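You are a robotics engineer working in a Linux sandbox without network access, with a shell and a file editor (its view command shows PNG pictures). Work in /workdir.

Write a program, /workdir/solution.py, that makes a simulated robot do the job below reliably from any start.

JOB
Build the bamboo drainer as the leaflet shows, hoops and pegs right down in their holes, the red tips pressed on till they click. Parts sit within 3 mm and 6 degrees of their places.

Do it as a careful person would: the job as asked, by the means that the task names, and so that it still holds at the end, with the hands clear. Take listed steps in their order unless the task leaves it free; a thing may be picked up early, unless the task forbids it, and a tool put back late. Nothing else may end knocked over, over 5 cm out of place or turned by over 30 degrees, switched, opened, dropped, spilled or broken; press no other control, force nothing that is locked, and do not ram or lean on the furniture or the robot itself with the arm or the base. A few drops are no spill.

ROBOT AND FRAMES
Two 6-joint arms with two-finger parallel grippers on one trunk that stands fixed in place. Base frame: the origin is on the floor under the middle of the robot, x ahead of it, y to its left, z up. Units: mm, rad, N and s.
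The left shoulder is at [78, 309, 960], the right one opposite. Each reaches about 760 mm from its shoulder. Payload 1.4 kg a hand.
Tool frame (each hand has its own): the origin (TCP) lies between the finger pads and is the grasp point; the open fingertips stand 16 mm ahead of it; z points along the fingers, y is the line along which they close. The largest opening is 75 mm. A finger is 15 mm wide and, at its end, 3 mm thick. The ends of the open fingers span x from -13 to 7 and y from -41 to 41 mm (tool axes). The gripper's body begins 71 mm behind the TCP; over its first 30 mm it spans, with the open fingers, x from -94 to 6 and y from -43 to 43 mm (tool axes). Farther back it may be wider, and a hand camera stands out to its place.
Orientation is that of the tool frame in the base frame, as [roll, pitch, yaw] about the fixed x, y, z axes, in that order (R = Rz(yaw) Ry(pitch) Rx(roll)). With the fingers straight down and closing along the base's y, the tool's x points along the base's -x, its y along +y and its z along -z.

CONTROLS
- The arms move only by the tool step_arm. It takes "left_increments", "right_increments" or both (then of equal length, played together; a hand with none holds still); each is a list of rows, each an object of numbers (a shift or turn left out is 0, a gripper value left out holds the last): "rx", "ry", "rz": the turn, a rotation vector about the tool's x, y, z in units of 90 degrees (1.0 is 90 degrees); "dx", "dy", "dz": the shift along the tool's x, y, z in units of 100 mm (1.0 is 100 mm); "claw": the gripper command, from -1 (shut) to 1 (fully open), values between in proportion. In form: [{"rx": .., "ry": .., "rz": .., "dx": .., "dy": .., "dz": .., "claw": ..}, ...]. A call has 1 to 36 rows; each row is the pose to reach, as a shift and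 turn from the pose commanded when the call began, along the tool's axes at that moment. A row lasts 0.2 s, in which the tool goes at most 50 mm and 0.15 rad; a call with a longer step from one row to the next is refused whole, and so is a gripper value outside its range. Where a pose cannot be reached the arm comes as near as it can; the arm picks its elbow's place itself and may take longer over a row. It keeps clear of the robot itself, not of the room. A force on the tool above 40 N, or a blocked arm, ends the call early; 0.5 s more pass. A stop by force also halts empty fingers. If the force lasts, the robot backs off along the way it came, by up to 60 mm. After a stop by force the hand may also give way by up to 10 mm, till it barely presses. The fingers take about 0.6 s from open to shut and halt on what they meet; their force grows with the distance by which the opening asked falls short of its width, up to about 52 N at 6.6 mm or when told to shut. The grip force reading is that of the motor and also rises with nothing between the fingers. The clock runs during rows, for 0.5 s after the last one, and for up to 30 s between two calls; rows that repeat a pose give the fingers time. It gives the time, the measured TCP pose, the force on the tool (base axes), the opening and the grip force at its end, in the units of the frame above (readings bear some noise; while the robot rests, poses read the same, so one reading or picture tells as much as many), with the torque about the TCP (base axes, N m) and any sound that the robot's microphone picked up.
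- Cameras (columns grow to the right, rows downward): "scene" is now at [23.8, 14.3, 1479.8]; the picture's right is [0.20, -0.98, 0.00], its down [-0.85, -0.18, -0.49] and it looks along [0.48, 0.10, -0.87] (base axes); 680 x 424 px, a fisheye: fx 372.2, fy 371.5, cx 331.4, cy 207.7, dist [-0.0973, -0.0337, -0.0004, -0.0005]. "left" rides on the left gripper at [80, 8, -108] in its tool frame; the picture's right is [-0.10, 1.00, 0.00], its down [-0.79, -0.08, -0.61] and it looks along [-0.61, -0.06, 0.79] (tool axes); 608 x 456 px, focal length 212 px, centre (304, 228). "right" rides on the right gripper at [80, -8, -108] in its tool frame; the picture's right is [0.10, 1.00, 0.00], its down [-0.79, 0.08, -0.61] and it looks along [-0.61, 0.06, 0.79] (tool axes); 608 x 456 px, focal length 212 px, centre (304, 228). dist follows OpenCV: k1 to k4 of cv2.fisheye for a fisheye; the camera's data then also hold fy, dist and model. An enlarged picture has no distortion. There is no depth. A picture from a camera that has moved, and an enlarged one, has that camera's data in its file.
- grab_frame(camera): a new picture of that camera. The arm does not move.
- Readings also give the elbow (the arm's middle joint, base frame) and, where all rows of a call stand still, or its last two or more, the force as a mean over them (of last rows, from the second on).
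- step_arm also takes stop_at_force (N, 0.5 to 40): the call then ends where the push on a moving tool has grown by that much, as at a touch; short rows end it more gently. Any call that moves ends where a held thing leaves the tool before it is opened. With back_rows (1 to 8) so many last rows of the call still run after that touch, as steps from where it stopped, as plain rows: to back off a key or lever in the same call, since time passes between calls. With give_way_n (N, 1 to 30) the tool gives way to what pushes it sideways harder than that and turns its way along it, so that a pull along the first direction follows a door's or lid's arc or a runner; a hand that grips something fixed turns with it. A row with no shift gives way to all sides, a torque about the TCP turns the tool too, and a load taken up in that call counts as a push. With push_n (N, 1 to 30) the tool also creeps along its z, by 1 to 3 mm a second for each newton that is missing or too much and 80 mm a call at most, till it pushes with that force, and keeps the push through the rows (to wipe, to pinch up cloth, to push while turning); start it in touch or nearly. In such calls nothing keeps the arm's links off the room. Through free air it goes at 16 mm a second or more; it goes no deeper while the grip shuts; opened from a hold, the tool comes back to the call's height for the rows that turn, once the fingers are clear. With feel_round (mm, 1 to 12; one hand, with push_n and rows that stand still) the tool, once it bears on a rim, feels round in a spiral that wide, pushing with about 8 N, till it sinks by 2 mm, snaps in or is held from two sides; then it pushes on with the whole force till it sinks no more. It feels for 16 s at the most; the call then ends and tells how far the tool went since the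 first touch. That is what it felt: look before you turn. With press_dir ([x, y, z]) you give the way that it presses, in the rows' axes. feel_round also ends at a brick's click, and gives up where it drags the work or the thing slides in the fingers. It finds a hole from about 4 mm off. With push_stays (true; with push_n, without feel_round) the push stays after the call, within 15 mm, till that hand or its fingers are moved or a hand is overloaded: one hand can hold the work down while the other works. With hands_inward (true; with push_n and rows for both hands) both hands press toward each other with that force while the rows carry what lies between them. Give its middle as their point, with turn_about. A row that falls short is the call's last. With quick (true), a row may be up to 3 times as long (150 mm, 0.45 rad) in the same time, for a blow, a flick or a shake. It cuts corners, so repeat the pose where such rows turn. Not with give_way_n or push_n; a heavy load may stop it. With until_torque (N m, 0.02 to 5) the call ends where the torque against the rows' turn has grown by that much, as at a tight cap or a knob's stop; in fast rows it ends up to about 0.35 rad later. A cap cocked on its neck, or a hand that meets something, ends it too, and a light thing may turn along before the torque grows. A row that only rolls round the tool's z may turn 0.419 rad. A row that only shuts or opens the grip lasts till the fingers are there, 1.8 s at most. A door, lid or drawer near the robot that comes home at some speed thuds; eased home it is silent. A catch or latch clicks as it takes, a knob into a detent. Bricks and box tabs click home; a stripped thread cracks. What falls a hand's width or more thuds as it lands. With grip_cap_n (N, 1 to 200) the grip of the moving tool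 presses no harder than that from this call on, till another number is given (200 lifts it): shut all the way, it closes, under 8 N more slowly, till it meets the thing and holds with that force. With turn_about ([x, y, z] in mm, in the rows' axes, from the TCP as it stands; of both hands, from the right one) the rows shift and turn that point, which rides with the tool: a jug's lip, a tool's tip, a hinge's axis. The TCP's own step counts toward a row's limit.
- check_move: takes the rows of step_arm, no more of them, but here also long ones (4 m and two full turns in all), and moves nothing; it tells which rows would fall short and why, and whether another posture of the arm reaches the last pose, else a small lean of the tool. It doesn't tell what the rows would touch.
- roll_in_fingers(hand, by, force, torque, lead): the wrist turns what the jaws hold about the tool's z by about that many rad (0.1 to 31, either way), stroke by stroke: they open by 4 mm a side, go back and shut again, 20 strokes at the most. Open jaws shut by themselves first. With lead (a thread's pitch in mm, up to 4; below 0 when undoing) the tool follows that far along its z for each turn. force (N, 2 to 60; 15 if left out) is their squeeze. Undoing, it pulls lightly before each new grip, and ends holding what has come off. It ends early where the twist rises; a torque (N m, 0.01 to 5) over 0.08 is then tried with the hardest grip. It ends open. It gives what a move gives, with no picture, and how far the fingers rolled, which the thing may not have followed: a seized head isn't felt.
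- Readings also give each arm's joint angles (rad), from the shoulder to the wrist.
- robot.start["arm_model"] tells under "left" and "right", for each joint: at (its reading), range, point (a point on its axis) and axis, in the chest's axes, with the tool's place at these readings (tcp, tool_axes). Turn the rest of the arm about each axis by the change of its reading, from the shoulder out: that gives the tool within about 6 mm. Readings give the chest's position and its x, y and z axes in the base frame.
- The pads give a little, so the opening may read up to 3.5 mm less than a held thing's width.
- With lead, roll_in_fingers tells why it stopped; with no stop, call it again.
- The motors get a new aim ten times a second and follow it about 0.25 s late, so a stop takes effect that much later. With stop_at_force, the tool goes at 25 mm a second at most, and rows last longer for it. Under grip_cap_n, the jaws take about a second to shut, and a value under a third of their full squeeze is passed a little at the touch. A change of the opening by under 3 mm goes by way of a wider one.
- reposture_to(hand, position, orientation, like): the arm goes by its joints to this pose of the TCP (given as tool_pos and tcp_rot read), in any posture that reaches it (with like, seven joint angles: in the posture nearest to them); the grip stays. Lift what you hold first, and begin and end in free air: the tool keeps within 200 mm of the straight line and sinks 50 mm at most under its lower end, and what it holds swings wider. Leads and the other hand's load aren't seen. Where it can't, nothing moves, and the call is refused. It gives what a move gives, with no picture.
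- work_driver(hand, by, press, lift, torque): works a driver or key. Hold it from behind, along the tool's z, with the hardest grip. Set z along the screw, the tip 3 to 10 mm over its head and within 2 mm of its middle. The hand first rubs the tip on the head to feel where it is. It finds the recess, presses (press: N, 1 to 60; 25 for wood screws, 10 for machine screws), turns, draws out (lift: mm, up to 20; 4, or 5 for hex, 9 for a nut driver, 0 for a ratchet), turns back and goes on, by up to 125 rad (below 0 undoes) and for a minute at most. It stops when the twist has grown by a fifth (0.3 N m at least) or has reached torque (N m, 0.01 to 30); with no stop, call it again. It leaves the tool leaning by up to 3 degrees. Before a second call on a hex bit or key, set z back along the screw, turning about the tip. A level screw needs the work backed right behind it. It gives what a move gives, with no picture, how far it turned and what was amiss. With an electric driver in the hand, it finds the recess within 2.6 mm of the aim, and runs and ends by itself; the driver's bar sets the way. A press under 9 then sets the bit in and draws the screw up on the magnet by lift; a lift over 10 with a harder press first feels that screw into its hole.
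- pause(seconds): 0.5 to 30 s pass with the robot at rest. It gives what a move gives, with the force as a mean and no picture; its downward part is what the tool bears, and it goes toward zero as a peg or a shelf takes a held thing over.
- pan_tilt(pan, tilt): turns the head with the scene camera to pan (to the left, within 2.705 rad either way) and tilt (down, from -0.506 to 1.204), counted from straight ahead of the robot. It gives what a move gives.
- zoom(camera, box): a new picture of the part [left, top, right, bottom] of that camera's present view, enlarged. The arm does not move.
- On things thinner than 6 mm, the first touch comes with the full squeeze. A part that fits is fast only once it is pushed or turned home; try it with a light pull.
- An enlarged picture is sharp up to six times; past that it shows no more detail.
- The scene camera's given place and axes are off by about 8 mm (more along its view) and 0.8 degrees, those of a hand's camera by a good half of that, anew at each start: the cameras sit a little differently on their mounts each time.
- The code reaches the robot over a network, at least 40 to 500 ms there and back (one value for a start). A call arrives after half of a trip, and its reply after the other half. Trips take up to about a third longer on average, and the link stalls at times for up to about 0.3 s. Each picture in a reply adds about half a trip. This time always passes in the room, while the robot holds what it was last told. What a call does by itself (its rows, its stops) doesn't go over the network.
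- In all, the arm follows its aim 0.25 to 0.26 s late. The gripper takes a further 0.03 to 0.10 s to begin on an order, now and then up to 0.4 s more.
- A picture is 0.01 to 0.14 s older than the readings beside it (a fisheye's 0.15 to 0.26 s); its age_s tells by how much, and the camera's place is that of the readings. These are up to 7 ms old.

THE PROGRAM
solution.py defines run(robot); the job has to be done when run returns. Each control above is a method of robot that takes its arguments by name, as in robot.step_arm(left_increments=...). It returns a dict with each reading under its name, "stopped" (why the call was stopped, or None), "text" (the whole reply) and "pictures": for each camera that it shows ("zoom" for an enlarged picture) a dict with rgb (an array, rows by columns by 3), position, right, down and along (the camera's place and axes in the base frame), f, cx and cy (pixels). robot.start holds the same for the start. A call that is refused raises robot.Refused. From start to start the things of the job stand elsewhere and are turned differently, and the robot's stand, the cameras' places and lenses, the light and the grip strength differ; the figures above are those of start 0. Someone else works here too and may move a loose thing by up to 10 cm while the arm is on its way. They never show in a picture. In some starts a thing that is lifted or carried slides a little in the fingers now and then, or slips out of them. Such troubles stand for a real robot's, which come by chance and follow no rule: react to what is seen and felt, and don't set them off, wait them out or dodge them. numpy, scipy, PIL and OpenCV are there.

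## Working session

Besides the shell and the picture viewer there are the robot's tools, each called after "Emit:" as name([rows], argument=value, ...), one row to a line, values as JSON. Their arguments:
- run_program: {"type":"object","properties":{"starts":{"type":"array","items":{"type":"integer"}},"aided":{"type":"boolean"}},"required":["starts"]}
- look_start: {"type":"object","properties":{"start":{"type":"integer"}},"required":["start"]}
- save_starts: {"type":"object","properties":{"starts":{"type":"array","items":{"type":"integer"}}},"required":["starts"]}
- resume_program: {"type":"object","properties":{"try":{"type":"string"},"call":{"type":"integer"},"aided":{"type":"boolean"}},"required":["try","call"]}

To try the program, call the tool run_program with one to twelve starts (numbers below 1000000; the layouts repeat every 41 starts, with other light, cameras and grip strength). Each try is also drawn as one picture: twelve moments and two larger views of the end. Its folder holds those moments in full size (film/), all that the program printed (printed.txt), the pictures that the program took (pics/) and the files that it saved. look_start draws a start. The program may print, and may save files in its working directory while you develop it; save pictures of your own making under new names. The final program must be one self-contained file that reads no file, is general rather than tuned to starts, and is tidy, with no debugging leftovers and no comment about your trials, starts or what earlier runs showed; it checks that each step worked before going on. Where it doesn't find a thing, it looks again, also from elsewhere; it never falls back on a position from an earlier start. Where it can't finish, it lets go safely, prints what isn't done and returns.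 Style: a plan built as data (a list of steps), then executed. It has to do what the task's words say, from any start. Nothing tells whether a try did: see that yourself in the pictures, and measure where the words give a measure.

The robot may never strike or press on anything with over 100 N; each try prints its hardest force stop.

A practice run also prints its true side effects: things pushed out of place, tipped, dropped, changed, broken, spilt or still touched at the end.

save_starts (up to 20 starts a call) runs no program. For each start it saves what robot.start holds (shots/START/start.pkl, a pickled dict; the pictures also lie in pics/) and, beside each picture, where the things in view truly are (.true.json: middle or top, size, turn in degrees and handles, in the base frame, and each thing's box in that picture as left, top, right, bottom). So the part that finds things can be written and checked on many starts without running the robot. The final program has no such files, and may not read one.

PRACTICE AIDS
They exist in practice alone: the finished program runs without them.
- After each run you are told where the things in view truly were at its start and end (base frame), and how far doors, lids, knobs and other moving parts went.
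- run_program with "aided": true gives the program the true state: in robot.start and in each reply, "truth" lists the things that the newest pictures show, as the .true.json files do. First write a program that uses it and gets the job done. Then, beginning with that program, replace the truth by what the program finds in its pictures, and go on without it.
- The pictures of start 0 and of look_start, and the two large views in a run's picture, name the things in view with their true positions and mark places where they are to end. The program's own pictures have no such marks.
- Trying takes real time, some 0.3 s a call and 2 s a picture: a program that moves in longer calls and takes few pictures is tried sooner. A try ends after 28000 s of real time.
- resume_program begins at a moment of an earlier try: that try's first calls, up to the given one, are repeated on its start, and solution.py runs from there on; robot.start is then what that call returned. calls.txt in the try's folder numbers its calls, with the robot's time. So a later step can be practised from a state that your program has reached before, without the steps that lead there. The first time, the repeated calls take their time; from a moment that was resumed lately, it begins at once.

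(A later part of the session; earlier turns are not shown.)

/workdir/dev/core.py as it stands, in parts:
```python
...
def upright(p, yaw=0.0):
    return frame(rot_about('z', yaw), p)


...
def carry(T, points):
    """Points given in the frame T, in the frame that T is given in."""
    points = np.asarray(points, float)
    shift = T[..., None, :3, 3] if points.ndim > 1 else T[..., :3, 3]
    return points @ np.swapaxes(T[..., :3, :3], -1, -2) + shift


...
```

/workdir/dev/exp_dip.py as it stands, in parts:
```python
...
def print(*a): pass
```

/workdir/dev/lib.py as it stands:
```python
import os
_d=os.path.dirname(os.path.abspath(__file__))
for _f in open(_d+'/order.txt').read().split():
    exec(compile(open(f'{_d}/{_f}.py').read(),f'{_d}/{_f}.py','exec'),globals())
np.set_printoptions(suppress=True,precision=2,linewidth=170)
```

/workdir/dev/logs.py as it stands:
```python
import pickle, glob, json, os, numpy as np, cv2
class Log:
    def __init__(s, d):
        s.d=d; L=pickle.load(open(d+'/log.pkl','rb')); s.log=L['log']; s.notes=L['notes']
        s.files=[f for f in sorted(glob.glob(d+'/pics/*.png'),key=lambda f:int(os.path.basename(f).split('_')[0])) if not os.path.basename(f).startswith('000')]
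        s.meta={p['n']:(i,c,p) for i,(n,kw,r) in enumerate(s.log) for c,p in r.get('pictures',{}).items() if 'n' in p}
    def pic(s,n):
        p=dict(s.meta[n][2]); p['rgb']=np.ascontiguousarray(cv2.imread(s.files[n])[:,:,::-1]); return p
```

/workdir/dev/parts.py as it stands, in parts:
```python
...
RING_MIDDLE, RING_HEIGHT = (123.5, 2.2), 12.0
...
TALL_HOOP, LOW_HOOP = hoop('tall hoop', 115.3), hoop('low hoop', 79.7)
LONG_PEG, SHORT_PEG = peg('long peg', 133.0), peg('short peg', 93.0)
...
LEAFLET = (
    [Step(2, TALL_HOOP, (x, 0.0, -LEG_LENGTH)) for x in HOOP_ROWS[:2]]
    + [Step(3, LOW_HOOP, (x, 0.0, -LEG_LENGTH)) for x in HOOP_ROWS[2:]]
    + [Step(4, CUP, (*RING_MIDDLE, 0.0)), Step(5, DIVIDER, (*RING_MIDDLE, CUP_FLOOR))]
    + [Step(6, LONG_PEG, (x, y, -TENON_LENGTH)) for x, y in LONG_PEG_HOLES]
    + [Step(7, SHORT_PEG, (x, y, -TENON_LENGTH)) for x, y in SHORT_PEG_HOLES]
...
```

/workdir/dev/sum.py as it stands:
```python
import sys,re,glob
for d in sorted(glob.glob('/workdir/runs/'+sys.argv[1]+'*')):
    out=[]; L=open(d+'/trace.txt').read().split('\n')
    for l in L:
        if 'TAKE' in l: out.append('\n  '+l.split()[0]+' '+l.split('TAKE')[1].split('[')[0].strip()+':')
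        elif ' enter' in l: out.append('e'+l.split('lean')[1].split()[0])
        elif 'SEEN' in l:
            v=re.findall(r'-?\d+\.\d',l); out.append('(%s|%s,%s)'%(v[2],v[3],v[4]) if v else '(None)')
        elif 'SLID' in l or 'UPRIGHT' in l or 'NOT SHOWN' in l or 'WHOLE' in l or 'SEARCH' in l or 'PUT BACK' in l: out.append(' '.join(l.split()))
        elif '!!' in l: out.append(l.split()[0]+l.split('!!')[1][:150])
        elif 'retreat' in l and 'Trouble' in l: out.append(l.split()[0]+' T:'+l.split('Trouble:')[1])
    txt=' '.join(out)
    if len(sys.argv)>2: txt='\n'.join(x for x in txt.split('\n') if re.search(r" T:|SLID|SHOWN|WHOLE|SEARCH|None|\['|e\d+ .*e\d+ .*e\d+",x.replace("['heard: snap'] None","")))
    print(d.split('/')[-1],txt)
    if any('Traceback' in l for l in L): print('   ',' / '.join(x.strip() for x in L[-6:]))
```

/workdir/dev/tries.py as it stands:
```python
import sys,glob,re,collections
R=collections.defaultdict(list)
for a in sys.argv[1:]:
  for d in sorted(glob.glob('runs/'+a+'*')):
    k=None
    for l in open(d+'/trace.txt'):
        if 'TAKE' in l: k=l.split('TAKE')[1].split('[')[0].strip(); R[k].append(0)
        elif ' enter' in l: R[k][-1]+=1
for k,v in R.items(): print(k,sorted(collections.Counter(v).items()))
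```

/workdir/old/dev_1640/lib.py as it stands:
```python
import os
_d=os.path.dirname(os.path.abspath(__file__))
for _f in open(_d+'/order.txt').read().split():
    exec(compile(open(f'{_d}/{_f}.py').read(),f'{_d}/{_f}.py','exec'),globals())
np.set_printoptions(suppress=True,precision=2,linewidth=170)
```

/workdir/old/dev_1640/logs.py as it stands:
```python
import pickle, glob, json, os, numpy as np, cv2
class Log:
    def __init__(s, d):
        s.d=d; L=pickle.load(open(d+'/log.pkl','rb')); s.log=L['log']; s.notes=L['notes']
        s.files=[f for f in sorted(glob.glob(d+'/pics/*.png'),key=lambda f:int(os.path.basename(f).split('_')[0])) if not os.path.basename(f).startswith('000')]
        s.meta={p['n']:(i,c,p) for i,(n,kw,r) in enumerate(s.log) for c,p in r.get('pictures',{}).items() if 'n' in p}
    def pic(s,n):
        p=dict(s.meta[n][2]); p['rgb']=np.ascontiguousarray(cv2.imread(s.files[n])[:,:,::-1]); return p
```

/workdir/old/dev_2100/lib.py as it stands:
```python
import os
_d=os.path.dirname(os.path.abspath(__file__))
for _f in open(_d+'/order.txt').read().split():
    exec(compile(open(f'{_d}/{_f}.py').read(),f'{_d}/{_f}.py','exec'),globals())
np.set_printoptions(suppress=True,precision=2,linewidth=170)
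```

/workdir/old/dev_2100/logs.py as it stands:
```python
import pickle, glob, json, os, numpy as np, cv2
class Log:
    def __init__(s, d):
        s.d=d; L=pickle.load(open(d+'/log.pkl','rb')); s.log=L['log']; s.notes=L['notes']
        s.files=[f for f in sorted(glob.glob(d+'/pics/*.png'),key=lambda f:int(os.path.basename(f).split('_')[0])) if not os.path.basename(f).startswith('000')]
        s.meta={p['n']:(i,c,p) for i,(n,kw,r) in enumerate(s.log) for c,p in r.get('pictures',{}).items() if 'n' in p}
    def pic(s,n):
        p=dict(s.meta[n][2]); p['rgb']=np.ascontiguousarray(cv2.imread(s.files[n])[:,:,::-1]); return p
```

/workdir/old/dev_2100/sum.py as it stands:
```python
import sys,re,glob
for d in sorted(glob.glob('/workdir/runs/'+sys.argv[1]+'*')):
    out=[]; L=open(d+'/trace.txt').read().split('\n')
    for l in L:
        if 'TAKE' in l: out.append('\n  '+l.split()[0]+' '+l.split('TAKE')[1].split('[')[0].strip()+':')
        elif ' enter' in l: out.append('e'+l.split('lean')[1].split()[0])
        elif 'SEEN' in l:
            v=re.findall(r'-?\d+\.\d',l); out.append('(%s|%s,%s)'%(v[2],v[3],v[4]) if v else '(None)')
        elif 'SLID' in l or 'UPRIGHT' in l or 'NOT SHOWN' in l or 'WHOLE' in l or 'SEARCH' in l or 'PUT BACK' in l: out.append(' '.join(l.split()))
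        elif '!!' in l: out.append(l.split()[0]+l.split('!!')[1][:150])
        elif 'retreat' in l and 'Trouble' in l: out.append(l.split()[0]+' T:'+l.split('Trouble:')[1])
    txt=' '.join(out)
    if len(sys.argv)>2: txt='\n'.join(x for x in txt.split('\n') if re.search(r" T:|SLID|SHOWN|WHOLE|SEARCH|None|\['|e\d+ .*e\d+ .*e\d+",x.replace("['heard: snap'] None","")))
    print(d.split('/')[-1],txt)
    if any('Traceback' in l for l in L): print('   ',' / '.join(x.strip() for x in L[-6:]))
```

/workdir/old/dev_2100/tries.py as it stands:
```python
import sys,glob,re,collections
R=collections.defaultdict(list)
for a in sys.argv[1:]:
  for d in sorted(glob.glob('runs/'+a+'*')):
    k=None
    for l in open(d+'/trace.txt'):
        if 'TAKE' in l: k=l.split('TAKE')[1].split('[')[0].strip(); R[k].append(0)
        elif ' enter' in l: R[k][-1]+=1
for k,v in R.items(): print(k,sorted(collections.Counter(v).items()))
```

Emit:
run_program(starts=[225,246,248,250,252,254,256,257,259,261,262,264], aided=true)

```text
start 225: the program ran to its end; ended at 1483 s after 846 calls; force stops 0; side effects: none; picture: runs/038_start225/film.png
truly, at the start (base frame, mm): drainer base middle [566.0, -57.0, 758.0], turned -89.0 degrees; tall plate hoop middle [449.0, 257.0, 801.0], turned -76.0 degrees; tall plate hoop middle [470.0, 172.0, 801.0], turned -76.0 degrees; low plate hoop middle [438.0, 300.0, 783.0], turned -76.0 degrees; low plate hoop middle [459.0, 215.0, 783.0], turned -76.0 degrees; cutlery cup middle [606.0, 301.0, 805.0], turned -159.0 degrees; cup divider middle [596.0, 225.0, 815.0], turned -76.0 degrees; long cup peg middle [591.0, -302.0, 810.0], turned -78.0 degrees; long cup peg middle [605.0, -371.0, 810.0], turned -78.0 degrees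; short cup peg middle [527.0, -315.0, 790.0], turned -78.0 degrees; short cup peg middle [542.0, -384.0, 790.0], turned -78.0 degrees; peg tip middle [507.0, -385.0, 770.0], turned 75.0 degrees; peg tip middle [433.0, -417.0, 770.0], turned -41.0 degrees; peg packing middle [515.0, -354.0, 750.0], turned -78.0 degrees; hoop packing middle [512.0, 251.0, 750.0], turned -76.0 degrees
truly, at the end (base frame, mm): drainer base middle [566.0, -57.0, 758.0], turned -89.0 degrees; tall plate hoop middle [563.0, 81.0, 805.0], turned -88.0 degrees; tall plate hoop middle [564.0, 49.0, 805.0], turned -89.0 degrees; low plate hoop middle [564.0, 15.0, 787.0], turned -89.0 degrees; low plate hoop middle [565.0, -15.0, 787.0], turned -89.0 degrees; cutlery cup middle [571.0, -182.0, 810.0], turned -146.0 degrees; cup divider middle [572.0, -183.0, 824.0], turned -89.0 degrees; long cup peg middle [618.0, -61.0, 814.0], turned -57.0 degrees; long cup peg middle [620.0, -127.0, 814.0], turned -55.0 degrees; short cup peg middle [518.0, -63.0, 794.0], turned -69.0 degrees; short cup peg middle [520.0, -130.0, 794.0], turned -115.0 degrees; peg tip middle [620.0, -127.0, 883.0], turned 78.0 degrees; peg tip middle [618.0, -61.0, 883.0], turned 142.0 degrees; peg tip middle [518.0, -63.0, 843.0], turned 50.0 degrees; peg tip middle [520.0, -130.0, 843.0], turned 7.0 degrees
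The drainer is built.

start 246: the program ran to its end; ended at 1599 s after 894 calls; force stops 0; side effects: none; picture: runs/038_start246/film.png
truly, at the start (base frame, mm): drainer base middle [499.0, -68.0, 758.0], turned 95.0 degrees; tall plate hoop middle [504.0, 266.0, 801.0], turned -85.0 degrees; tall plate hoop middle [511.0, 178.0, 801.0], turned -85.0 degrees; low plate hoop middle [500.0, 310.0, 783.0], turned -85.0 degrees; low plate hoop middle [507.0, 222.0, 783.0], turned -85.0 degrees; cutlery cup middle [636.0, 300.0, 805.0], turned -85.0 degrees; cup divider middle [674.0, 231.0, 815.0], turned 85.0 degrees; long cup peg middle [591.0, -359.0, 810.0], turned -99.0 degrees; long cup peg middle [581.0, -428.0, 810.0], turned -99.0 degrees; short cup peg middle [527.0, -349.0, 790.0], turned -99.0 degrees; short cup peg middle [517.0, -418.0, 790.0], turned -99.0 degrees; peg tip middle [463.0, -339.0, 770.0], turned 81.0 degrees; peg tip middle [452.0, -408.0, 770.0], turned 81.0 degrees; peg tip middle [377.0, -402.0, 770.0], turned 131.0 degrees; peg packing middle [502.0, -381.0, 750.0], turned -99.0 degrees; hoop packing middle [565.0, 249.0, 750.0], turned -85.0 degrees
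truly, at the end (base frame, mm): drainer base middle [500.0, -68.0, 758.0], turned 95.0 degrees; tall plate hoop middle [513.0, -204.0, 805.0], turned -85.0 degrees; tall plate hoop middle [510.0, -171.0, 805.0], turned -85.0 degrees; low plate hoop middle [504.0, -110.0, 787.0], turned -85.0 degrees; low plate hoop middle [507.0, -142.0, 787.0], turned -85.0 degrees; cutlery cup middle [486.0, 55.0, 810.0], turned -118.0 degrees; cup divider middle [486.0, 56.0, 824.0], turned 97.0 degrees; long cup peg middle [441.0, -2.0, 814.0], turned -55.0 degrees; long cup peg middle [447.0, -68.0, 814.0], turned -53.0 degrees; short cup peg middle [540.0, 8.0, 794.0], turned -33.0 degrees; short cup peg middle [547.0, -59.0, 794.0], turned -43.0 degrees; peg tip middle [547.0, -59.0, 843.0], turned 168.0 degrees; peg tip middle [540.0, 8.0, 843.0], turned -164.0 degrees; peg tip middle [447.0, -68.0, 883.0], turned 21.0 degrees; peg tip middle [441.0, -2.0, 883.0], turned 22.0 degrees
The drainer is built.

start 248: the program ran to its end; ended at 1391 s after 721 calls; force stops 0; side effects: none; picture: runs/038_start248/film.png
truly, at the start (base frame, mm): drainer base middle [431.0, 0.0, 758.0], turned -174.0 degrees; tall plate hoop middle [338.0, 257.0, 801.0], turned -80.0 degrees; tall plate hoop middle [353.0, 170.0, 801.0], turned -80.0 degrees; low plate hoop middle [331.0, 301.0, 783.0], turned -80.0 degrees; low plate hoop middle [345.0, 214.0, 783.0], turned -80.0 degrees; cutlery cup middle [473.0, 326.0, 805.0], turned -64.0 degrees; cup divider middle [458.0, 218.0, 815.0], turned 3.0 degrees; long cup peg middle [473.0, -320.0, 810.0], turned -83.0 degrees; long cup peg middle [482.0, -390.0, 810.0], turned -83.0 degrees; short cup peg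 middle [409.0, -329.0, 790.0], turned -83.0 degrees; short cup peg middle [418.0, -398.0, 790.0], turned -83.0 degrees; peg tip middle [347.0, -309.0, 770.0], turned 22.0 degrees; peg tip middle [379.0, -420.0, 770.0], turned 73.0 degrees; peg tip middle [293.0, -343.0, 770.0], turned 97.0 degrees; peg tip middle [302.0, -413.0, 770.0], turned 97.0 degrees; hoop packing middle [401.0, 246.0, 750.0], turned -80.0 degrees
truly, at the end (base frame, mm): drainer base middle [431.0, 0.0, 758.0], turned -174.0 degrees; tall plate hoop middle [568.0, 15.0, 805.0], turned -174.0 degrees; tall plate hoop middle [536.0, 11.0, 805.0], turned -174.0 degrees; low plate hoop middle [504.0, 8.0, 787.0], turned -174.0 degrees; low plate hoop middle [472.0, 5.0, 787.0], turned -174.0 degrees; cutlery cup middle [307.0, -15.0, 810.0], turned -121.0 degrees; cup divider middle [308.0, -15.0, 824.0], turned 5.0 degrees; long cup peg middle [431.0, -52.0, 814.0], turned -85.0 degrees; long cup peg middle [364.0, -59.0, 814.0], turned 1.0 degrees; short cup peg middle [421.0, 47.0, 794.0], turned -15.0 degrees; short cup peg middle [354.0, 40.0, 794.0], turned 6.0 degrees; peg tip middle [421.0, 47.0, 843.0], turned 98.0 degrees; peg tip middle [431.0, -52.0, 883.0], turned 95.0 degrees; peg tip middle [364.0, -59.0, 883.0], turned 49.0 degrees; peg tip middle [354.0, 40.0, 843.0], turned 80.0 degrees; peg packing middle [393.0, -365.0, 750.0], turned -82.0 degrees
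The drainer is built.

start 250: the program ran to its end; ended at 1392 s after 777 calls; force stops 0; side effects: none; picture: runs/038_start250/film.png
truly, at the start (base frame, mm): drainer base middle [486.0, 112.0, 758.0], turned -164.0 degrees; tall plate hoop middle [414.0, 424.0, 801.0], turned -91.0 degrees; tall plate hoop middle [413.0, 336.0, 801.0], turned -91.0 degrees; low plate hoop middle [415.0, 468.0, 783.0], turned -91.0 degrees; low plate hoop middle [414.0, 380.0, 783.0], turned -91.0 degrees; cutlery cup middle [549.0, 445.0, 805.0], turned -91.0 degrees; cup divider middle [509.0, 345.0, 815.0], turned 116.0 degrees; long cup peg middle [571.0, -179.0, 810.0], turned -97.0 degrees; long cup peg middle [562.0, -248.0, 810.0], turned -97.0 degrees; short cup peg middle [506.0, -171.0, 790.0], turned -97.0 degrees; short cup peg middle [498.0, -241.0, 790.0], turned -97.0 degrees; peg tip middle [442.0, -164.0, 770.0], turned 83.0 degrees; peg tip middle [457.0, -259.0, 770.0], turned 1.0 degrees; peg tip middle [404.0, -146.0, 770.0], turned -36.0 degrees; peg tip middle [382.0, -227.0, 770.0], turned 83.0 degrees; hoop packing middle [474.0, 401.0, 750.0], turned -91.0 degrees
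truly, at the end (base frame, mm): drainer base middle [486.0, 112.0, 758.0], turned -164.0 degrees; tall plate hoop middle [617.0, 150.0, 805.0], turned -164.0 degrees; tall plate hoop middle [590.0, 143.0, 805.0], turned -164.0 degrees; low plate hoop middle [557.0, 133.0, 787.0], turned -164.0 degrees; low plate hoop middle [526.0, 124.0, 787.0], turned -164.0 degrees; cutlery cup middle [367.0, 76.0, 810.0], turned -165.0 degrees; cup divider middle [366.0, 76.0, 824.0], turned 106.0 degrees; long cup peg middle [431.0, 43.0, 814.0], turned 73.0 degrees; long cup peg middle [496.0, 61.0, 814.0], turned -61.0 degrees; short cup peg middle [468.0, 157.0, 794.0], turned -62.0 degrees; short cup peg middle [404.0, 138.0, 794.0], turned -19.0 degrees; peg tip middle [468.0, 157.0, 843.0], turned 164.0 degrees; peg tip middle [496.0, 61.0, 883.0], turned -17.0 degrees; peg tip middle [404.0, 138.0, 843.0], turned -65.0 degrees; peg tip middle [431.0, 43.0, 883.0], turned -80.0 degrees
The drainer is built.

start 252: the program ran to its end; ended at 1371 s after 718 calls; force stops 0; side effects: none; picture: runs/038_start252/film.png
truly, at the start (base frame, mm): drainer base middle [453.0, 77.0, 758.0], turned -124.0 degrees; tall plate hoop middle [413.0, 413.0, 801.0], turned -86.0 degrees; tall plate hoop middle [418.0, 325.0, 801.0], turned -86.0 degrees; low plate hoop middle [410.0, 457.0, 783.0], turned -86.0 degrees; low plate hoop middle [416.0, 369.0, 783.0], turned -86.0 degrees; cutlery cup middle [559.0, 460.0, 805.0], turned -96.0 degrees; cup divider middle [580.0, 349.0, 815.0], turned 153.0 degrees; long cup peg middle [572.0, -222.0, 810.0], turned -100.0 degrees; long cup peg middle [559.0, -291.0, 810.0], turned -100.0 degrees; short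 cup peg middle [508.0, -210.0, 790.0], turned -100.0 degrees; short cup peg middle [495.0, -279.0, 790.0], turned -100.0 degrees; peg tip middle [471.0, -181.0, 770.0], turned -19.0 degrees; peg tip middle [431.0, -268.0, 770.0], turned 80.0 degrees; peg tip middle [409.0, -185.0, 770.0], turned 107.0 degrees; peg tip middle [380.0, -259.0, 770.0], turned 80.0 degrees; peg packing middle [482.0, -241.0, 750.0], turned -100.0 degrees
truly, at the end (base frame, mm): drainer base middle [453.0, 77.0, 758.0], turned -124.0 degrees; tall plate hoop middle [530.0, 191.0, 805.0], turned -124.0 degrees; tall plate hoop middle [512.0, 164.0, 805.0], turned -124.0 degrees; low plate hoop middle [494.0, 138.0, 787.0], turned -124.0 degrees; low plate hoop middle [476.0, 111.0, 787.0], turned -124.0 degrees; cutlery cup middle [385.0, -27.0, 810.0], turned -155.0 degrees; cup divider middle [386.0, -28.0, 824.0], turned 146.0 degrees; long cup peg middle [456.0, -12.0, 814.0], turned -73.0 degrees; long cup peg middle [493.0, 43.0, 814.0], turned -48.0 degrees; short cup peg middle [373.0, 44.0, 794.0], turned -85.0 degrees; short cup peg middle [411.0, 99.0, 794.0], turned 157.0 degrees; peg tip middle [493.0, 43.0, 883.0], turned 43.0 degrees; peg tip middle [410.0, 99.0, 843.0], turned 71.0 degrees; peg tip middle [373.0, 44.0, 843.0], turned -47.0 degrees; peg tip middle [456.0, -12.0, 883.0], turned 136.0 degrees
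The drainer is built.

start 254: the program ran to its end; ended at 1487 s after 764 calls; force stops 0; side effects: none; picture: runs/038_start254/film.png
truly, at the start (base frame, mm): drainer base middle [358.0, -18.0, 758.0], turned 76.0 degrees; tall plate hoop middle [332.0, 317.0, 801.0], turned -95.0 degrees; tall plate hoop middle [325.0, 229.0, 801.0], turned -95.0 degrees; low plate hoop middle [335.0, 361.0, 783.0], turned -95.0 degrees; low plate hoop middle [328.0, 273.0, 783.0], turned -95.0 degrees; cutlery cup middle [468.0, 329.0, 805.0], turned -95.0 degrees; cup divider middle [461.0, 239.0, 815.0], turned -95.0 degrees; long cup peg middle [426.0, -282.0, 810.0], turned -75.0 degrees; long cup peg middle [444.0, -350.0, 810.0], turned -75.0 degrees; short cup peg middle [363.0, -299.0, 790.0], turned -75.0 degrees; short cup peg middle [381.0, -367.0, 790.0], turned -75.0 degrees; peg tip middle [309.0, -282.0, 770.0], turned 41.0 degrees; peg tip middle [309.0, -395.0, 770.0], turned 72.0 degrees; peg tip middle [250.0, -303.0, 770.0], turned -154.0 degrees; peg tip middle [268.0, -397.0, 770.0], turned 105.0 degrees; hoop packing middle [390.0, 290.0, 750.0], turned -95.0 degrees
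truly, at the end (base frame, mm): drainer base middle [358.0, -18.0, 758.0], turned 76.0 degrees; tall plate hoop middle [325.0, -152.0, 805.0], turned -104.0 degrees; tall plate hoop middle [333.0, -121.0, 805.0], turned -104.0 degrees; low plate hoop middle [348.0, -59.0, 787.0], turned -104.0 degrees; low plate hoop middle [341.0, -90.0, 787.0], turned -104.0 degrees; cutlery cup middle [387.0, 102.0, 810.0], turned -128.0 degrees; cup divider middle [387.0, 103.0, 824.0], turned -104.0 degrees; long cup peg middle [326.0, 65.0, 814.0], turned 140.0 degrees; long cup peg middle [309.0, 0.0, 814.0], turned 166.0 degrees; short cup peg middle [423.0, 40.0, 794.0], turned 135.0 degrees; short cup peg middle [406.0, -25.0, 794.0], turned -20.0 degrees; peg tip middle [326.0, 65.0, 883.0], turned 23.0 degrees; peg tip middle [423.0, 40.0, 843.0], turned -32.0 degrees; peg tip middle [309.0, 0.0, 883.0], turned 153.0 degrees; peg tip middle [406.0, -25.0, 843.0], turned 66.0 degrees; peg packing middle [355.0, -338.0, 750.0], turned -75.0 degrees
The drainer is built.

start 256: the program ran to its end; ended at 1818 s after 822 calls; force stops 0; side effects: none; picture: runs/038_start256/film.png
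truly, at the start (base frame, mm): drainer base middle [483.0, 67.0, 758.0], turned -91.0 degrees; tall plate hoop middle [458.0, 393.0, 801.0], turned -81.0 degrees; tall plate hoop middle [471.0, 306.0, 801.0], turned -81.0 degrees; low plate hoop middle [451.0, 437.0, 783.0], turned -81.0 degrees; low plate hoop middle [465.0, 350.0, 783.0], turned -81.0 degrees; cutlery cup middle [557.0, 435.0, 805.0], turned -162.0 degrees; cup divider middle [571.0, 361.0, 815.0], turned 111.0 degrees; long cup peg middle [569.0, -182.0, 810.0], turned -82.0 degrees; long cup peg middle [579.0, -251.0, 810.0], turned -82.0 degrees; short cup peg middle [505.0, -192.0, 790.0], turned -82.0 degrees; short cup peg middle [515.0, -261.0, 790.0], turned -82.0 degrees; peg tip middle [440.0, -201.0, 770.0], turned 98.0 degrees; peg tip middle [446.0, -301.0, 770.0], turned -30.0 degrees; peg tip middle [402.0, -207.0, 770.0], turned 63.0 degrees; peg tip middle [410.0, -309.0, 770.0], turned 104.0 degrees; peg packing middle [490.0, -229.0, 750.0], turned -82.0 degrees
truly, at the end (base frame, mm): drainer base middle [483.0, 67.0, 758.0], turned -91.0 degrees; tall plate hoop middle [485.0, 173.0, 805.0], turned -91.0 degrees; tall plate hoop middle [486.0, 205.0, 805.0], turned -91.0 degrees; low plate hoop middle [484.0, 141.0, 787.0], turned -91.0 degrees; low plate hoop middle [484.0, 109.0, 787.0], turned -91.0 degrees; cutlery cup middle [482.0, -58.0, 810.0], turned 103.0 degrees; cup divider middle [483.0, -59.0, 824.0], turned 89.0 degrees; long cup peg middle [535.0, 61.0, 814.0], turned -57.0 degrees; long cup peg middle [533.0, -6.0, 814.0], turned -76.0 degrees; short cup peg middle [434.0, -4.0, 794.0], turned 144.0 degrees; short cup peg middle [435.0, 63.0, 794.0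], turned 171.0 degrees; peg tip middle [533.0, -6.0, 883.0], turned 153.0 degrees; peg tip middle [435.0, 63.0, 843.0], turned -16.0 degrees; peg tip middle [535.0, 61.0, 883.0], turned 122.0 degrees; peg tip middle [434.0, -4.0, 843.0], turned -27.0 degrees
Once more: the hand does not see the red tip where it was.
The drainer is built.

start 257: the program ran to its end; ended at 1367 s after 706 calls; force stops 0; side effects: none; picture: runs/038_start257/film.png
truly, at the start (base frame, mm): drainer base middle [482.0, 30.0, 758.0], turned -8.0 degrees; tall plate hoop middle [411.0, 404.0, 801.0], turned -92.0 degrees; tall plate hoop middle [408.0, 316.0, 801.0], turned -92.0 degrees; low plate hoop middle [413.0, 448.0, 783.0], turned -92.0 degrees; low plate hoop middle [409.0, 360.0, 783.0], turned -92.0 degrees; cutlery cup middle [515.0, 424.0, 805.0], turned 137.0 degrees; cup divider middle [567.0, 310.0, 815.0], turned -73.0 degrees; long cup peg middle [529.0, -166.0, 810.0], turned -79.0 degrees; long cup peg middle [542.0, -234.0, 810.0], turned -79.0 degrees; short cup peg middle [465.0, -178.0, 790.0], turned -79.0 degrees; short cup peg middle [478.0, -247.0, 790.0], turned -79.0 degrees; peg tip middle [401.0, -190.0, 770.0], turned 101.0 degrees; peg tip middle [415.0, -259.0, 770.0], turned 101.0 degrees; peg tip middle [350.0, -200.0, 770.0], turned 101.0 degrees; peg tip middle [354.0, -284.0, 770.0], turned -29.0 degrees; hoop packing middle [470.0, 380.0, 750.0], turned -92.0 degrees
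truly, at the end (base frame, mm): drainer base middle [482.0, 30.0, 758.0], turned -8.0 degrees; tall plate hoop middle [345.0, 49.0, 805.0], turned 172.0 degrees; tall plate hoop middle [377.0, 45.0, 805.0], turned 172.0 degrees; low plate hoop middle [408.0, 40.0, 787.0], turned 172.0 degrees; low plate hoop middle [440.0, 36.0, 787.0], turned 172.0 degrees; cutlery cup middle [605.0, 15.0, 810.0], turned 63.0 degrees; cup divider middle [605.0, 14.0, 824.0], turned -98.0 degrees; long cup peg middle [494.0, 81.0, 814.0], turned -54.0 degrees; long cup peg middle [560.0, 73.0, 814.0], turned -63.0 degrees; short cup peg middle [547.0, -27.0, 794.0], turned -98.0 degrees; short cup peg middle [480.0, -18.0, 794.0], turned -65.0 degrees; peg tip middle [494.0, 81.0, 883.0], turned 64.0 degrees; peg tip middle [560.0, 73.0, 883.0], turned -172.0 degrees; peg tip middle [547.0, -27.0, 843.0], turned 173.0 degrees; peg tip middle [480.0, -18.0, 843.0], turned -166.0 degrees
The drainer is built.

start 259: the program ran to its end; ended at 1206 s after 694 calls; force stops 0; side effects: none; picture: runs/038_start259/film.png
truly, at the start (base frame, mm): drainer base middle [427.0, 8.0, 758.0], turned 153.0 degrees; tall plate hoop middle [347.0, 346.0, 801.0], turned -90.0 degrees; tall plate hoop middle [348.0, 258.0, 801.0], turned -90.0 degrees; low plate hoop middle [347.0, 390.0, 783.0], turned -90.0 degrees; low plate hoop middle [347.0, 302.0, 783.0], turned -90.0 degrees; cutlery cup middle [453.0, 374.0, 805.0], turned 111.0 degrees; cup divider middle [493.0, 258.0, 815.0], turned -33.0 degrees; long cup peg middle [480.0, -229.0, 810.0], turned -72.0 degrees; long cup peg middle [502.0, -295.0, 810.0], turned -72.0 degrees; short cup peg middle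 [418.0, -249.0, 790.0], turned -72.0 degrees; short cup peg middle [440.0, -315.0, 790.0], turned -72.0 degrees; peg tip middle [357.0, -269.0, 770.0], turned 108.0 degrees; peg tip middle [379.0, -336.0, 770.0], turned 108.0 degrees; peg tip middle [307.0, -286.0, 770.0], turned 108.0 degrees; peg tip middle [343.0, -377.0, 770.0], turned 97.0 degrees; peg packing middle [410.0, -288.0, 750.0], turned -72.0 degrees
truly, at the end (base frame, mm): drainer base middle [427.0, 8.0, 758.0], turned 153.0 degrees; tall plate hoop middle [521.0, -41.0, 805.0], turned -27.0 degrees; tall plate hoop middle [550.0, -55.0, 805.0], turned -27.0 degrees; low plate hoop middle [493.0, -26.0, 787.0], turned 153.0 degrees; low plate hoop middle [465.0, -12.0, 787.0], turned -27.0 degrees; cutlery cup middle [316.0, 63.0, 810.0], turned 53.0 degrees; cup divider middle [315.0, 63.0, 824.0], turned -27.0 degrees; long cup peg middle [399.0, -36.0, 814.0], turned -42.0 degrees; long cup peg middle [340.0, -6.0, 814.0], turned -8.0 degrees; short cup peg middle [445.0, 53.0, 794.0], turned -8.0 degrees; short cup peg middle [385.0, 83.0, 794.0], turned -31.0 degrees; peg tip middle [445.0, 53.0, 843.0], turned 175.0 degrees; peg tip middle [399.0, -36.0, 884.0], turned 140.0 degrees; peg tip middle [340.0, -6.0, 883.0], turned -68.0 degrees; peg tip middle [385.0, 83.0, 843.0], turned -21.0 degrees
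The drainer is built.

start 261: the program ran to its end; ended at 1327 s after 730 calls; force stops 0; side effects: none; picture: runs/038_start261/film.png
truly, at the start (base frame, mm): drainer base middle [449.0, -113.0, 758.0], turned 86.0 degrees; tall plate hoop middle [445.0, 223.0, 801.0], turned -95.0 degrees; tall plate hoop middle [437.0, 136.0, 801.0], turned -95.0 degrees; low plate hoop middle [450.0, 267.0, 783.0], turned -95.0 degrees; low plate hoop middle [441.0, 180.0, 783.0], turned -95.0 degrees; cutlery cup middle [582.0, 234.0, 805.0], turned -95.0 degrees; cup divider middle [575.0, 123.0, 815.0], turned 50.0 degrees; long cup peg middle [570.0, -365.0, 810.0], turned -84.0 degrees; long cup peg middle [577.0, -434.0, 810.0], turned -84.0 degrees; short cup peg middle [505.0, -371.0, 790.0], turned -84.0 degrees; short cup peg middle [512.0, -441.0, 790.0], turned -84.0 degrees; peg tip middle [425.0, -353.0, 770.0], turned 113.0 degrees; peg tip middle [447.0, -447.0, 770.0], turned 96.0 degrees; peg tip middle [389.0, -382.0, 770.0], turned 96.0 degrees; peg tip middle [396.0, -452.0, 770.0], turned 96.0 degrees; hoop packing middle [503.0, 196.0, 750.0], turned -95.0 degrees
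truly, at the end (base frame, mm): drainer base middle [449.0, -113.0, 758.0], turned 86.0 degrees; tall plate hoop middle [439.0, -251.0, 805.0], turned -94.0 degrees; tall plate hoop middle [441.0, -219.0, 805.0], turned -95.0 degrees; low plate hoop middle [444.0, -187.0, 787.0], turned -94.0 degrees; low plate hoop middle [446.0, -155.0, 787.0], turned -94.0 degrees; cutlery cup middle [456.0, 11.0, 810.0], turned -120.0 degrees; cup divider middle [456.0, 12.0, 824.0], turned 85.0 degrees; long cup peg middle [403.0, -37.0, 814.0], turned -55.0 degrees; long cup peg middle [398.0, -104.0, 814.0], turned -35.0 degrees; short cup peg middle [498.0, -112.0, 794.0], turned -38.0 degrees; short cup peg middle [503.0, -45.0, 794.0], turned -42.0 degrees; peg tip middle [498.0, -112.0, 843.0], turned 120.0 degrees; peg tip middle [398.0, -104.0, 883.0], turned 146.0 degrees; peg tip middle [503.0, -45.0, 843.0], turned 113.0 degrees; peg tip middle [403.0, -37.0, 883.0], turned 157.0 degrees
The drainer is built.

start 262: the program ran to its end; ended at 1363 s after 740 calls; force stops 0; side effects: none; picture: runs/038_start262/film.png
truly, at the start (base frame, mm): drainer base middle [419.0, 35.0, 758.0], turned -81.0 degrees; tall plate hoop middle [338.0, 371.0, 801.0], turned -91.0 degrees; tall plate hoop middle [336.0, 283.0, 801.0], turned -91.0 degrees; low plate hoop middle [339.0, 415.0, 783.0], turned -91.0 degrees; low plate hoop middle [337.0, 327.0, 783.0], turned -91.0 degrees; cutlery cup middle [474.0, 392.0, 805.0], turned -91.0 degrees; cup divider middle [502.0, 303.0, 815.0], turned 114.0 degrees; long cup peg middle [479.0, -208.0, 810.0], turned -91.0 degrees; long cup peg middle [478.0, -278.0, 810.0], turned -91.0 degrees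; short cup peg middle [414.0, -207.0, 790.0], turned -91.0 degrees; short cup peg middle [413.0, -277.0, 790.0], turned -91.0 degrees; peg tip middle [373.0, -210.0, 770.0], turned 143.0 degrees; peg tip middle [353.0, -301.0, 770.0], turned 125.0 degrees; peg tip middle [292.0, -179.0, 770.0], turned 2.0 degrees; peg tip middle [296.0, -276.0, 770.0], turned 89.0 degrees; peg packing middle [394.0, -242.0, 750.0], turned -91.0 degrees
truly, at the end (base frame, mm): drainer base middle [419.0, 35.0, 758.0], turned -81.0 degrees; tall plate hoop middle [398.0, 171.0, 805.0], turned -81.0 degrees; tall plate hoop middle [403.0, 140.0, 805.0], turned -81.0 degrees; low plate hoop middle [408.0, 108.0, 787.0], turned -81.0 degrees; low plate hoop middle [413.0, 77.0, 787.0], turned -81.0 degrees; cutlery cup middle [440.0, -87.0, 810.0], turned -145.0 degrees; cup divider middle [440.0, -87.0, 824.0], turned 99.0 degrees; long cup peg middle [482.0, -28.0, 814.0], turned -81.0 degrees; long cup peg middle [472.0, 39.0, 814.0], turned -57.0 degrees; short cup peg middle [383.0, -43.0, 794.0], turned 4.0 degrees; short cup peg middle [373.0, 23.0, 794.0], turned -139.0 degrees; peg tip middle [472.0, 39.0, 883.0], turned 102.0 degrees; peg tip middle [373.0, 23.0, 843.0], turned -176.0 degrees; peg tip middle [482.0, -28.0, 883.0], turned -168.0 degrees; peg tip middle [383.0, -43.0, 843.0], turned -152.0 degrees
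Once more: the hand does not see the red tip where it was.
The drainer is built.

start 264: the program ran to its end; ended at 1682 s after 828 calls; force stops 0; side effects: none; picture: runs/038_start264/film.png
truly, at the start (base frame, mm): drainer base middle [490.0, -132.0, 758.0], turned 11.0 degrees; tall plate hoop middle [409.0, 190.0, 801.0], turned -93.0 degrees; tall plate hoop middle [404.0, 102.0, 801.0], turned -93.0 degrees; low plate hoop middle [411.0, 234.0, 783.0], turned -93.0 degrees; low plate hoop middle [407.0, 146.0, 783.0], turned -93.0 degrees; cutlery cup middle [520.0, 203.0, 805.0], turned -68.0 degrees; cup divider middle [540.0, 116.0, 815.0], turned -93.0 degrees; long cup peg middle [538.0, -447.0, 810.0], turned -84.0 degrees; short cup peg middle [465.0, -385.0, 790.0], turned -84.0 degrees; short cup peg middle [473.0, -454.0, 790.0], turned -84.0 degrees; peg tip middle [401.0, -392.0, 770.0], turned 96.0 degrees; peg tip middle [408.0, -461.0, 770.0], turned 96.0 degrees; peg tip middle [349.0, -398.0, 770.0], turned 96.0 degrees; peg tip middle [360.0, -496.0, 770.0], turned 96.0 degrees; peg packing middle [449.0, -422.0, 750.0], turned -84.0 degrees; hoop packing middle [468.0, 165.0, 750.0], turned -93.0 degrees
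truly, at the end (base frame, mm): drainer base middle [490.0, -132.0, 758.0], turned 11.0 degrees; tall plate hoop middle [386.0, -152.0, 805.0], turned -169.0 degrees; tall plate hoop middle [355.0, -159.0, 805.0], turned -169.0 degrees; low plate hoop middle [417.0, -146.0, 787.0], turned -169.0 degrees; low plate hoop middle [448.0, -140.0, 787.0], turned -169.0 degrees; cutlery cup middle [611.0, -106.0, 810.0], turned -54.0 degrees; cup divider middle [613.0, -107.0, 824.0], turned -78.0 degrees; long cup peg middle [551.0, -67.0, 814.0], turned -28.0 degrees; long cup peg middle [484.0, -80.0, 814.0], turned -44.0 degrees; short cup peg middle [570.0, -165.0, 794.0], turned 105.0 degrees; short cup peg middle [504.0, -178.0, 794.0], turned 127.0 degrees; peg tip middle [504.0, -178.0, 843.0], turned -42.0 degrees; peg tip middle [551.0, -67.0, 883.0], turned -170.0 degrees; peg tip middle [484.0, -80.0, 883.0], turned 113.0 degrees; peg tip middle [570.0, -165.0, 843.0], turned 108.0 degrees; peg packing middle [452.0, -422.0, 750.0], turned -84.0 degrees
Once more: the hand does not see the red tip where it was.
The drainer is built.
```

```bash
cd /workdir; python3 dev/sum.py 038 x | cut -c1-230 | head -40; python3 dev/final.py 038 | cut -c1-200 | head -20; python3 dev/tries.py 038 | cut -c1-200| head -20; cat dev/final.py
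```

```text
038_start225   406 divider: e66 e65 (None) (-0.5|0.0,0.1) 
  674 red tip: e45 708 ['heard: snap', 'stopped in row 4 (right hand): the arm was blocked; the commanded pose is now the measured one'] stopped in row 4 (right hand): the  708 T: stopped in row 4 (right hand): the arm was blocked
038_start246   83 tall hoop: 99 SLID [-4.7 -1.3 -0.9][2.1 -2.1 2.9] sup 0.90 e53 (1.2|0.6,0.4) (-0.6|-1.6,-0.2) 121 UPRIGHT (-0.1|2.7,0.0) 128 UPRIGHT (-0.2|-2.1,-0.4) 136 UPRIGHT (-0.4|-2.1,-0.0) 145 UPRIGHT (-0.2|-1.7,-0.4) 
  255 low hoop: e40 e40 e45 e48 (0.6|2.2,0.1) (0.5|-0.2,0.0) 
  386 low hoop: 397 SLID [0.3 -1.1 -2.5][1.2 -1.5 0.7] sup 0.86 e30 e31 e31 (-0.2|0.6,0.4) (0.2|-0.1,0.2) 
038_start248 
038_start250   348 cup: 362 SLID [-1.4 2.1 -0.1][-0.4 0.2 -0.0] sup 0.90 e5 (0.4|0.1,0.2) (0.3|-0.2,0.5) 
038_start252 
038_start254 
038_start256   146 tall hoop: 155 SLID [-0.3 0.1 2.5][-0.2 -1.9 0.2] sup 0.94 e5 (-0.8|-0.1,0.1) (-0.6|-0.0,-0.1) 
  247 low hoop: 266 SLID [-1.6 0.6 -12.9][-8.9 -8.2 -1.6] sup 0.88 e15 275 SLID [1.3 0.2 -2.2][2.9 9.7 2.7] sup 0.90 e16 (0.7|-0.9,-0.9) (0.2|-2.0,-0.1) 322 UPRIGHT (-0.2|2.5,-0.5) 330 UPRIGHT (-0.0|2.6,-0.1) 339 UPRIGHT (0.0|-0.1
  687 red tip: 693 T: the hand does not see the red tip where it was 696 SEARCH red tip 130.0 Arm [478 -271 768][0.0 0.0 1.0] 
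038_start257   85 tall hoop: 94 SLID [1.8 -0.3 1.9][1.5 -1.0 0.0] sup 0.94 e5 (0.6|-0.2,-0.0) (-0.4|-0.3,0.1) 
038_start259 
038_start261 
038_start262   607 red tip: 613 T: the hand does not see the red tip where it was 616 SEARCH red tip 130.0 Arm [394 -271 774][0.0 0.0 1.0] 
038_start264   173 low hoop: e31 e31 e32 e33 (3.6|0.4,0.2) (-0.0|-0.7,1.9) 274 UPRIGHT (0.1|-0.9,2.9) 282 UPRIGHT (0.2|-0.8,2.4) 294 UPRIGHT (0.3|-0.9,2.2) 302 UPRIGHT (0.1|0.0,0.1) 
  397 divider: e60 (None) (-0.5|0.1,0.3) 
  641 red tip: 647 T: the hand does not see the red tip where it was 651 SEARCH red tip 130.0 Arm [497 -427 750][0.0 0.0 1.0] 
038_start225  0.6/0 0.2/0 2.3/3 0.3/0 1.7/0 3.0/0 0.3/0 0.9/0 0.6/0 0.8/0 0.3/1 0.9/1 0.6/0 0.8/0
038_start246  1.9/1 2.8/3 0.6/0 0.3/0 1.1/0 1.6/0 0.6/0 1.2/0 0.3/0 1.5/0 0.6/0 1.2/0 0.3/0 1.5/1
038_start248  0.7/0 0.6/0 0.8/0 1.1/0 1.4/0 0.4/0 0.9/0 1.2/0 0.4/0 0.7/0 0.9/0 1.2/0 0.4/0 0.7/0
038_start250  1.8/2 2.6/3 0.6/0 0.6/0 0.9/0 1.9/0 0.4/0 1.0/0 0.4/0 0.3/0 0.4/0 1.0/0 0.4/0 0.3/0
038_start252  0.6/0 1.1/0 0.7/0 1.1/0 0.9/0 1.4/0 1.2/0 0.5/0 0.9/0 0.4/0 1.2/0 0.5/0 1.2/0 0.4/0
038_start254  0.4/0 0.7/0 0.9/0 0.2/0 1.3/0 1.4/0 1.0/0 1.5/0 0.5/0 1.2/0 1.0/1 1.5/0 0.5/1 1.2/0
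038_start256  0.6/0 0.2/0 0.3/0 0.3/0 1.8/0 2.5/0 0.4/0 1.0/0 0.2/0 0.2/0 0.4/0 1.0/0 0.2/0 0.2/0
038_start257  0.3/0 0.3/0 0.7/0 0.3/0 0.4/0 1.1/0 0.1/0 1.3/0 0.1/0 0.8/0 0.1/0 1.3/1 0.1/1 0.8/1
038_start259  0.3/0 1.0/0 0.3/0 1.0/0 0.9/0 1.3/0 0.4/0 0.5/0 0.5/0 0.2/0 0.4/0 0.5/0 0.5/0 0.2/0
038_start261  0.4/0 0.6/0 0.2/0 0.1/0 0.9/0 1.7/0 1.0/0 1.4/0 1.0/0 1.3/0 1.0/0 1.4/0 1.0/0 1.3/0
038_start262  0.8/0 0.6/0 0.6/0 0.7/0 0.6/0 0.6/0 0.9/0 0.5/0 0.5/0 0.3/0 0.9/1 0.5/0 0.5/0 0.3/0
038_start264  0.9/0 0.3/0 0.3/0 0.6/0 0.3/0 2.3/0 0.6/0 0.6/0 0.3/0 0.6/0 0.6/0 0.6/0 0.3/0 0.6/1
tall hoop [(1, 23), (2, 1)]
low hoop [(1, 17), (2, 4), (3, 1), (4, 2)]
cup [(1, 12)]
divider [(1, 11), (2, 1)]
long peg [(1, 22), (2, 2)]
short peg [(1, 20), (2, 4)]
red tip [(0, 3), (1, 47), (2, 1)]
"""True end state against the leaflet, from the last truths in an aided log."""
import sys,glob; sys.path.insert(0,'dev')
from lib import *
from logs import Log
NAME={'tall hoop':'tall plate hoop','low hoop':'low plate hoop','cup':'cutlery cup','divider':'cup divider','long peg':'long cup peg','short peg':'short cup peg','red tip':'peg tip'}
for a in sys.argv[1:]:
  for d in sorted(glob.glob('runs/'+a+'*')):
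    L=Log(d); truths=[r['truth'] for n,k,r in L.log if r.get('truth')]
    b=[x for t in truths for x in t if x['name']=='drainer base'][-1]
    B=upright(np.array(b['centre'])+[0,0,7],np.radians(b['yaw']))
    out=[]
    for s in LEAFLET:
        want=carry(B,np.array(s.spot)+[0,0,s.kind.height/2]); got=None
        for t in truths[::-1]:
            c=[x for x in t if x['name']==NAME[s.kind.name] and np.linalg.norm(np.array(x['centre'])-want)<14]
            if c: got=c[0]; break
        if got is None: out.append('  --  '); continue
        e=np.array(got['centre'])-want
        out.append('%.1f/%d'%(np.linalg.norm(e[:2]),got.get('tilt',0))+('!z%.0f'%e[2] if abs(e[2])>2.2 else ''))
    print(d[5:].ljust(13),' '.join(out))
```

```bash
cd /workdir; cat > dev/divoff.py <<'EOF'
import sys,glob; sys.path.insert(0,'dev')
from lib import *
from logs import Log
rows=[]
for a in sys.argv[1:]:
  for d in sorted(glob.glob('runs/'+a+'_*')):
    L=Log(d); truths=[r['truth'] for n,k,r in L.log if r.get('truth')]
    last=lambda name:[x for t in truths for x in t if x['name']==name][-1]
    b=last('drainer base'); B=upright(np.array(b['centre'])+[0,0,7],np.radians(b['yaw']))
    P,Q=[[0,0]],[b['centre'][:2]]
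    for s in LEAFLET:
        if s.kind in (LONG_PEG,SHORT_PEG,LOW_HOOP,TALL_HOOP):
            want=carry(B,np.array(s.spot)+[0,0,s.kind.height/2])
            for t in truths[::-1]:
                c=[x for x in t if x['name'].split()[-1]==s.kind.name.split()[-1] and np.linalg.norm(np.array(x['centre'])-want)<8]
                if c:
                    if c[0].get('tilt',0)==0: P.append(s.spot[:2]); Q.append(c[0]['centre'][:2])
                    break
    if len(P)<6: continue
    P=np.array(P)@[1,1j]; Q=np.array(Q)@[1,1j]; r=np.vdot(P-P.mean(),Q-Q.mean()); r/=abs(r)
    inb=lambda x:(np.array(x['centre'][:2])@[1,1j]-Q.mean())/r+P.mean()-complex(*RING_MIDDLE)
    cup,div=inb(last('cutlery cup')),inb(last('cup divider'))
    out=np.array(last('cutlery cup')['centre'][:2])@[1,1j]-complex(78,309); out/=abs(out)
    rows.append((cup,div,cup*r/out,(div-cup)*r/out,(div-cup)*r))
R=np.array(rows)
f=lambda z:'mean (%.2f %.2f) sd (%.2f %.2f) |mean| %.2f max %.2f'%(z.real.mean(),z.imag.mean(),z.real.std(),z.imag.std(),abs(z).mean(),abs(z).max())
print(len(R)); print('cup in base   ',f(R[:,0])); print('div in base   ',f(R[:,1])); print('cup radial    ',f(R[:,2])); print('div-cup radial',f(R[:,3])); print('div-cup base  ',f(R[:,1]-R[:,0])); print('div-cup world ',f(R[:,4]))
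print(np.sort(abs(R[:,1]))[::-1][:12].round(1))
print(truths[-1][0])
EOF
python3 dev/divoff.py 033 035 037 038
```

```text
47
cup in base    mean (0.38 -0.13) sd (0.51 0.57) |mean| 0.78 max 1.46
div in base    mean (0.55 -0.20) sd (1.08 1.01) |mean| 1.46 max 2.63
cup radial     mean (0.16 -0.32) sd (0.62 0.48) |mean| 0.78 max 1.46
div-cup radial mean (0.67 -0.02) sd (0.81 0.56) |mean| 1.05 max 2.24
div-cup base   mean (0.17 -0.08) sd (0.85 0.81) |mean| 1.05 max 2.24
div-cup world  mean (0.51 -0.43) sd (0.71 0.68) |mean| 1.05 max 2.24
[2.6 2.6 2.5 2.5 2.4 2.3 2.3 2.3 2.2 2.  1.9 1.9]
{'name': 'drainer base', 'centre': [490.0, -132.0, 758.0], 'size': [330.0, 170.0, 37.0], 'yaw': 11.0, 'tilt': 0, 'foot_top_z': [740.0, 777.0]}
```

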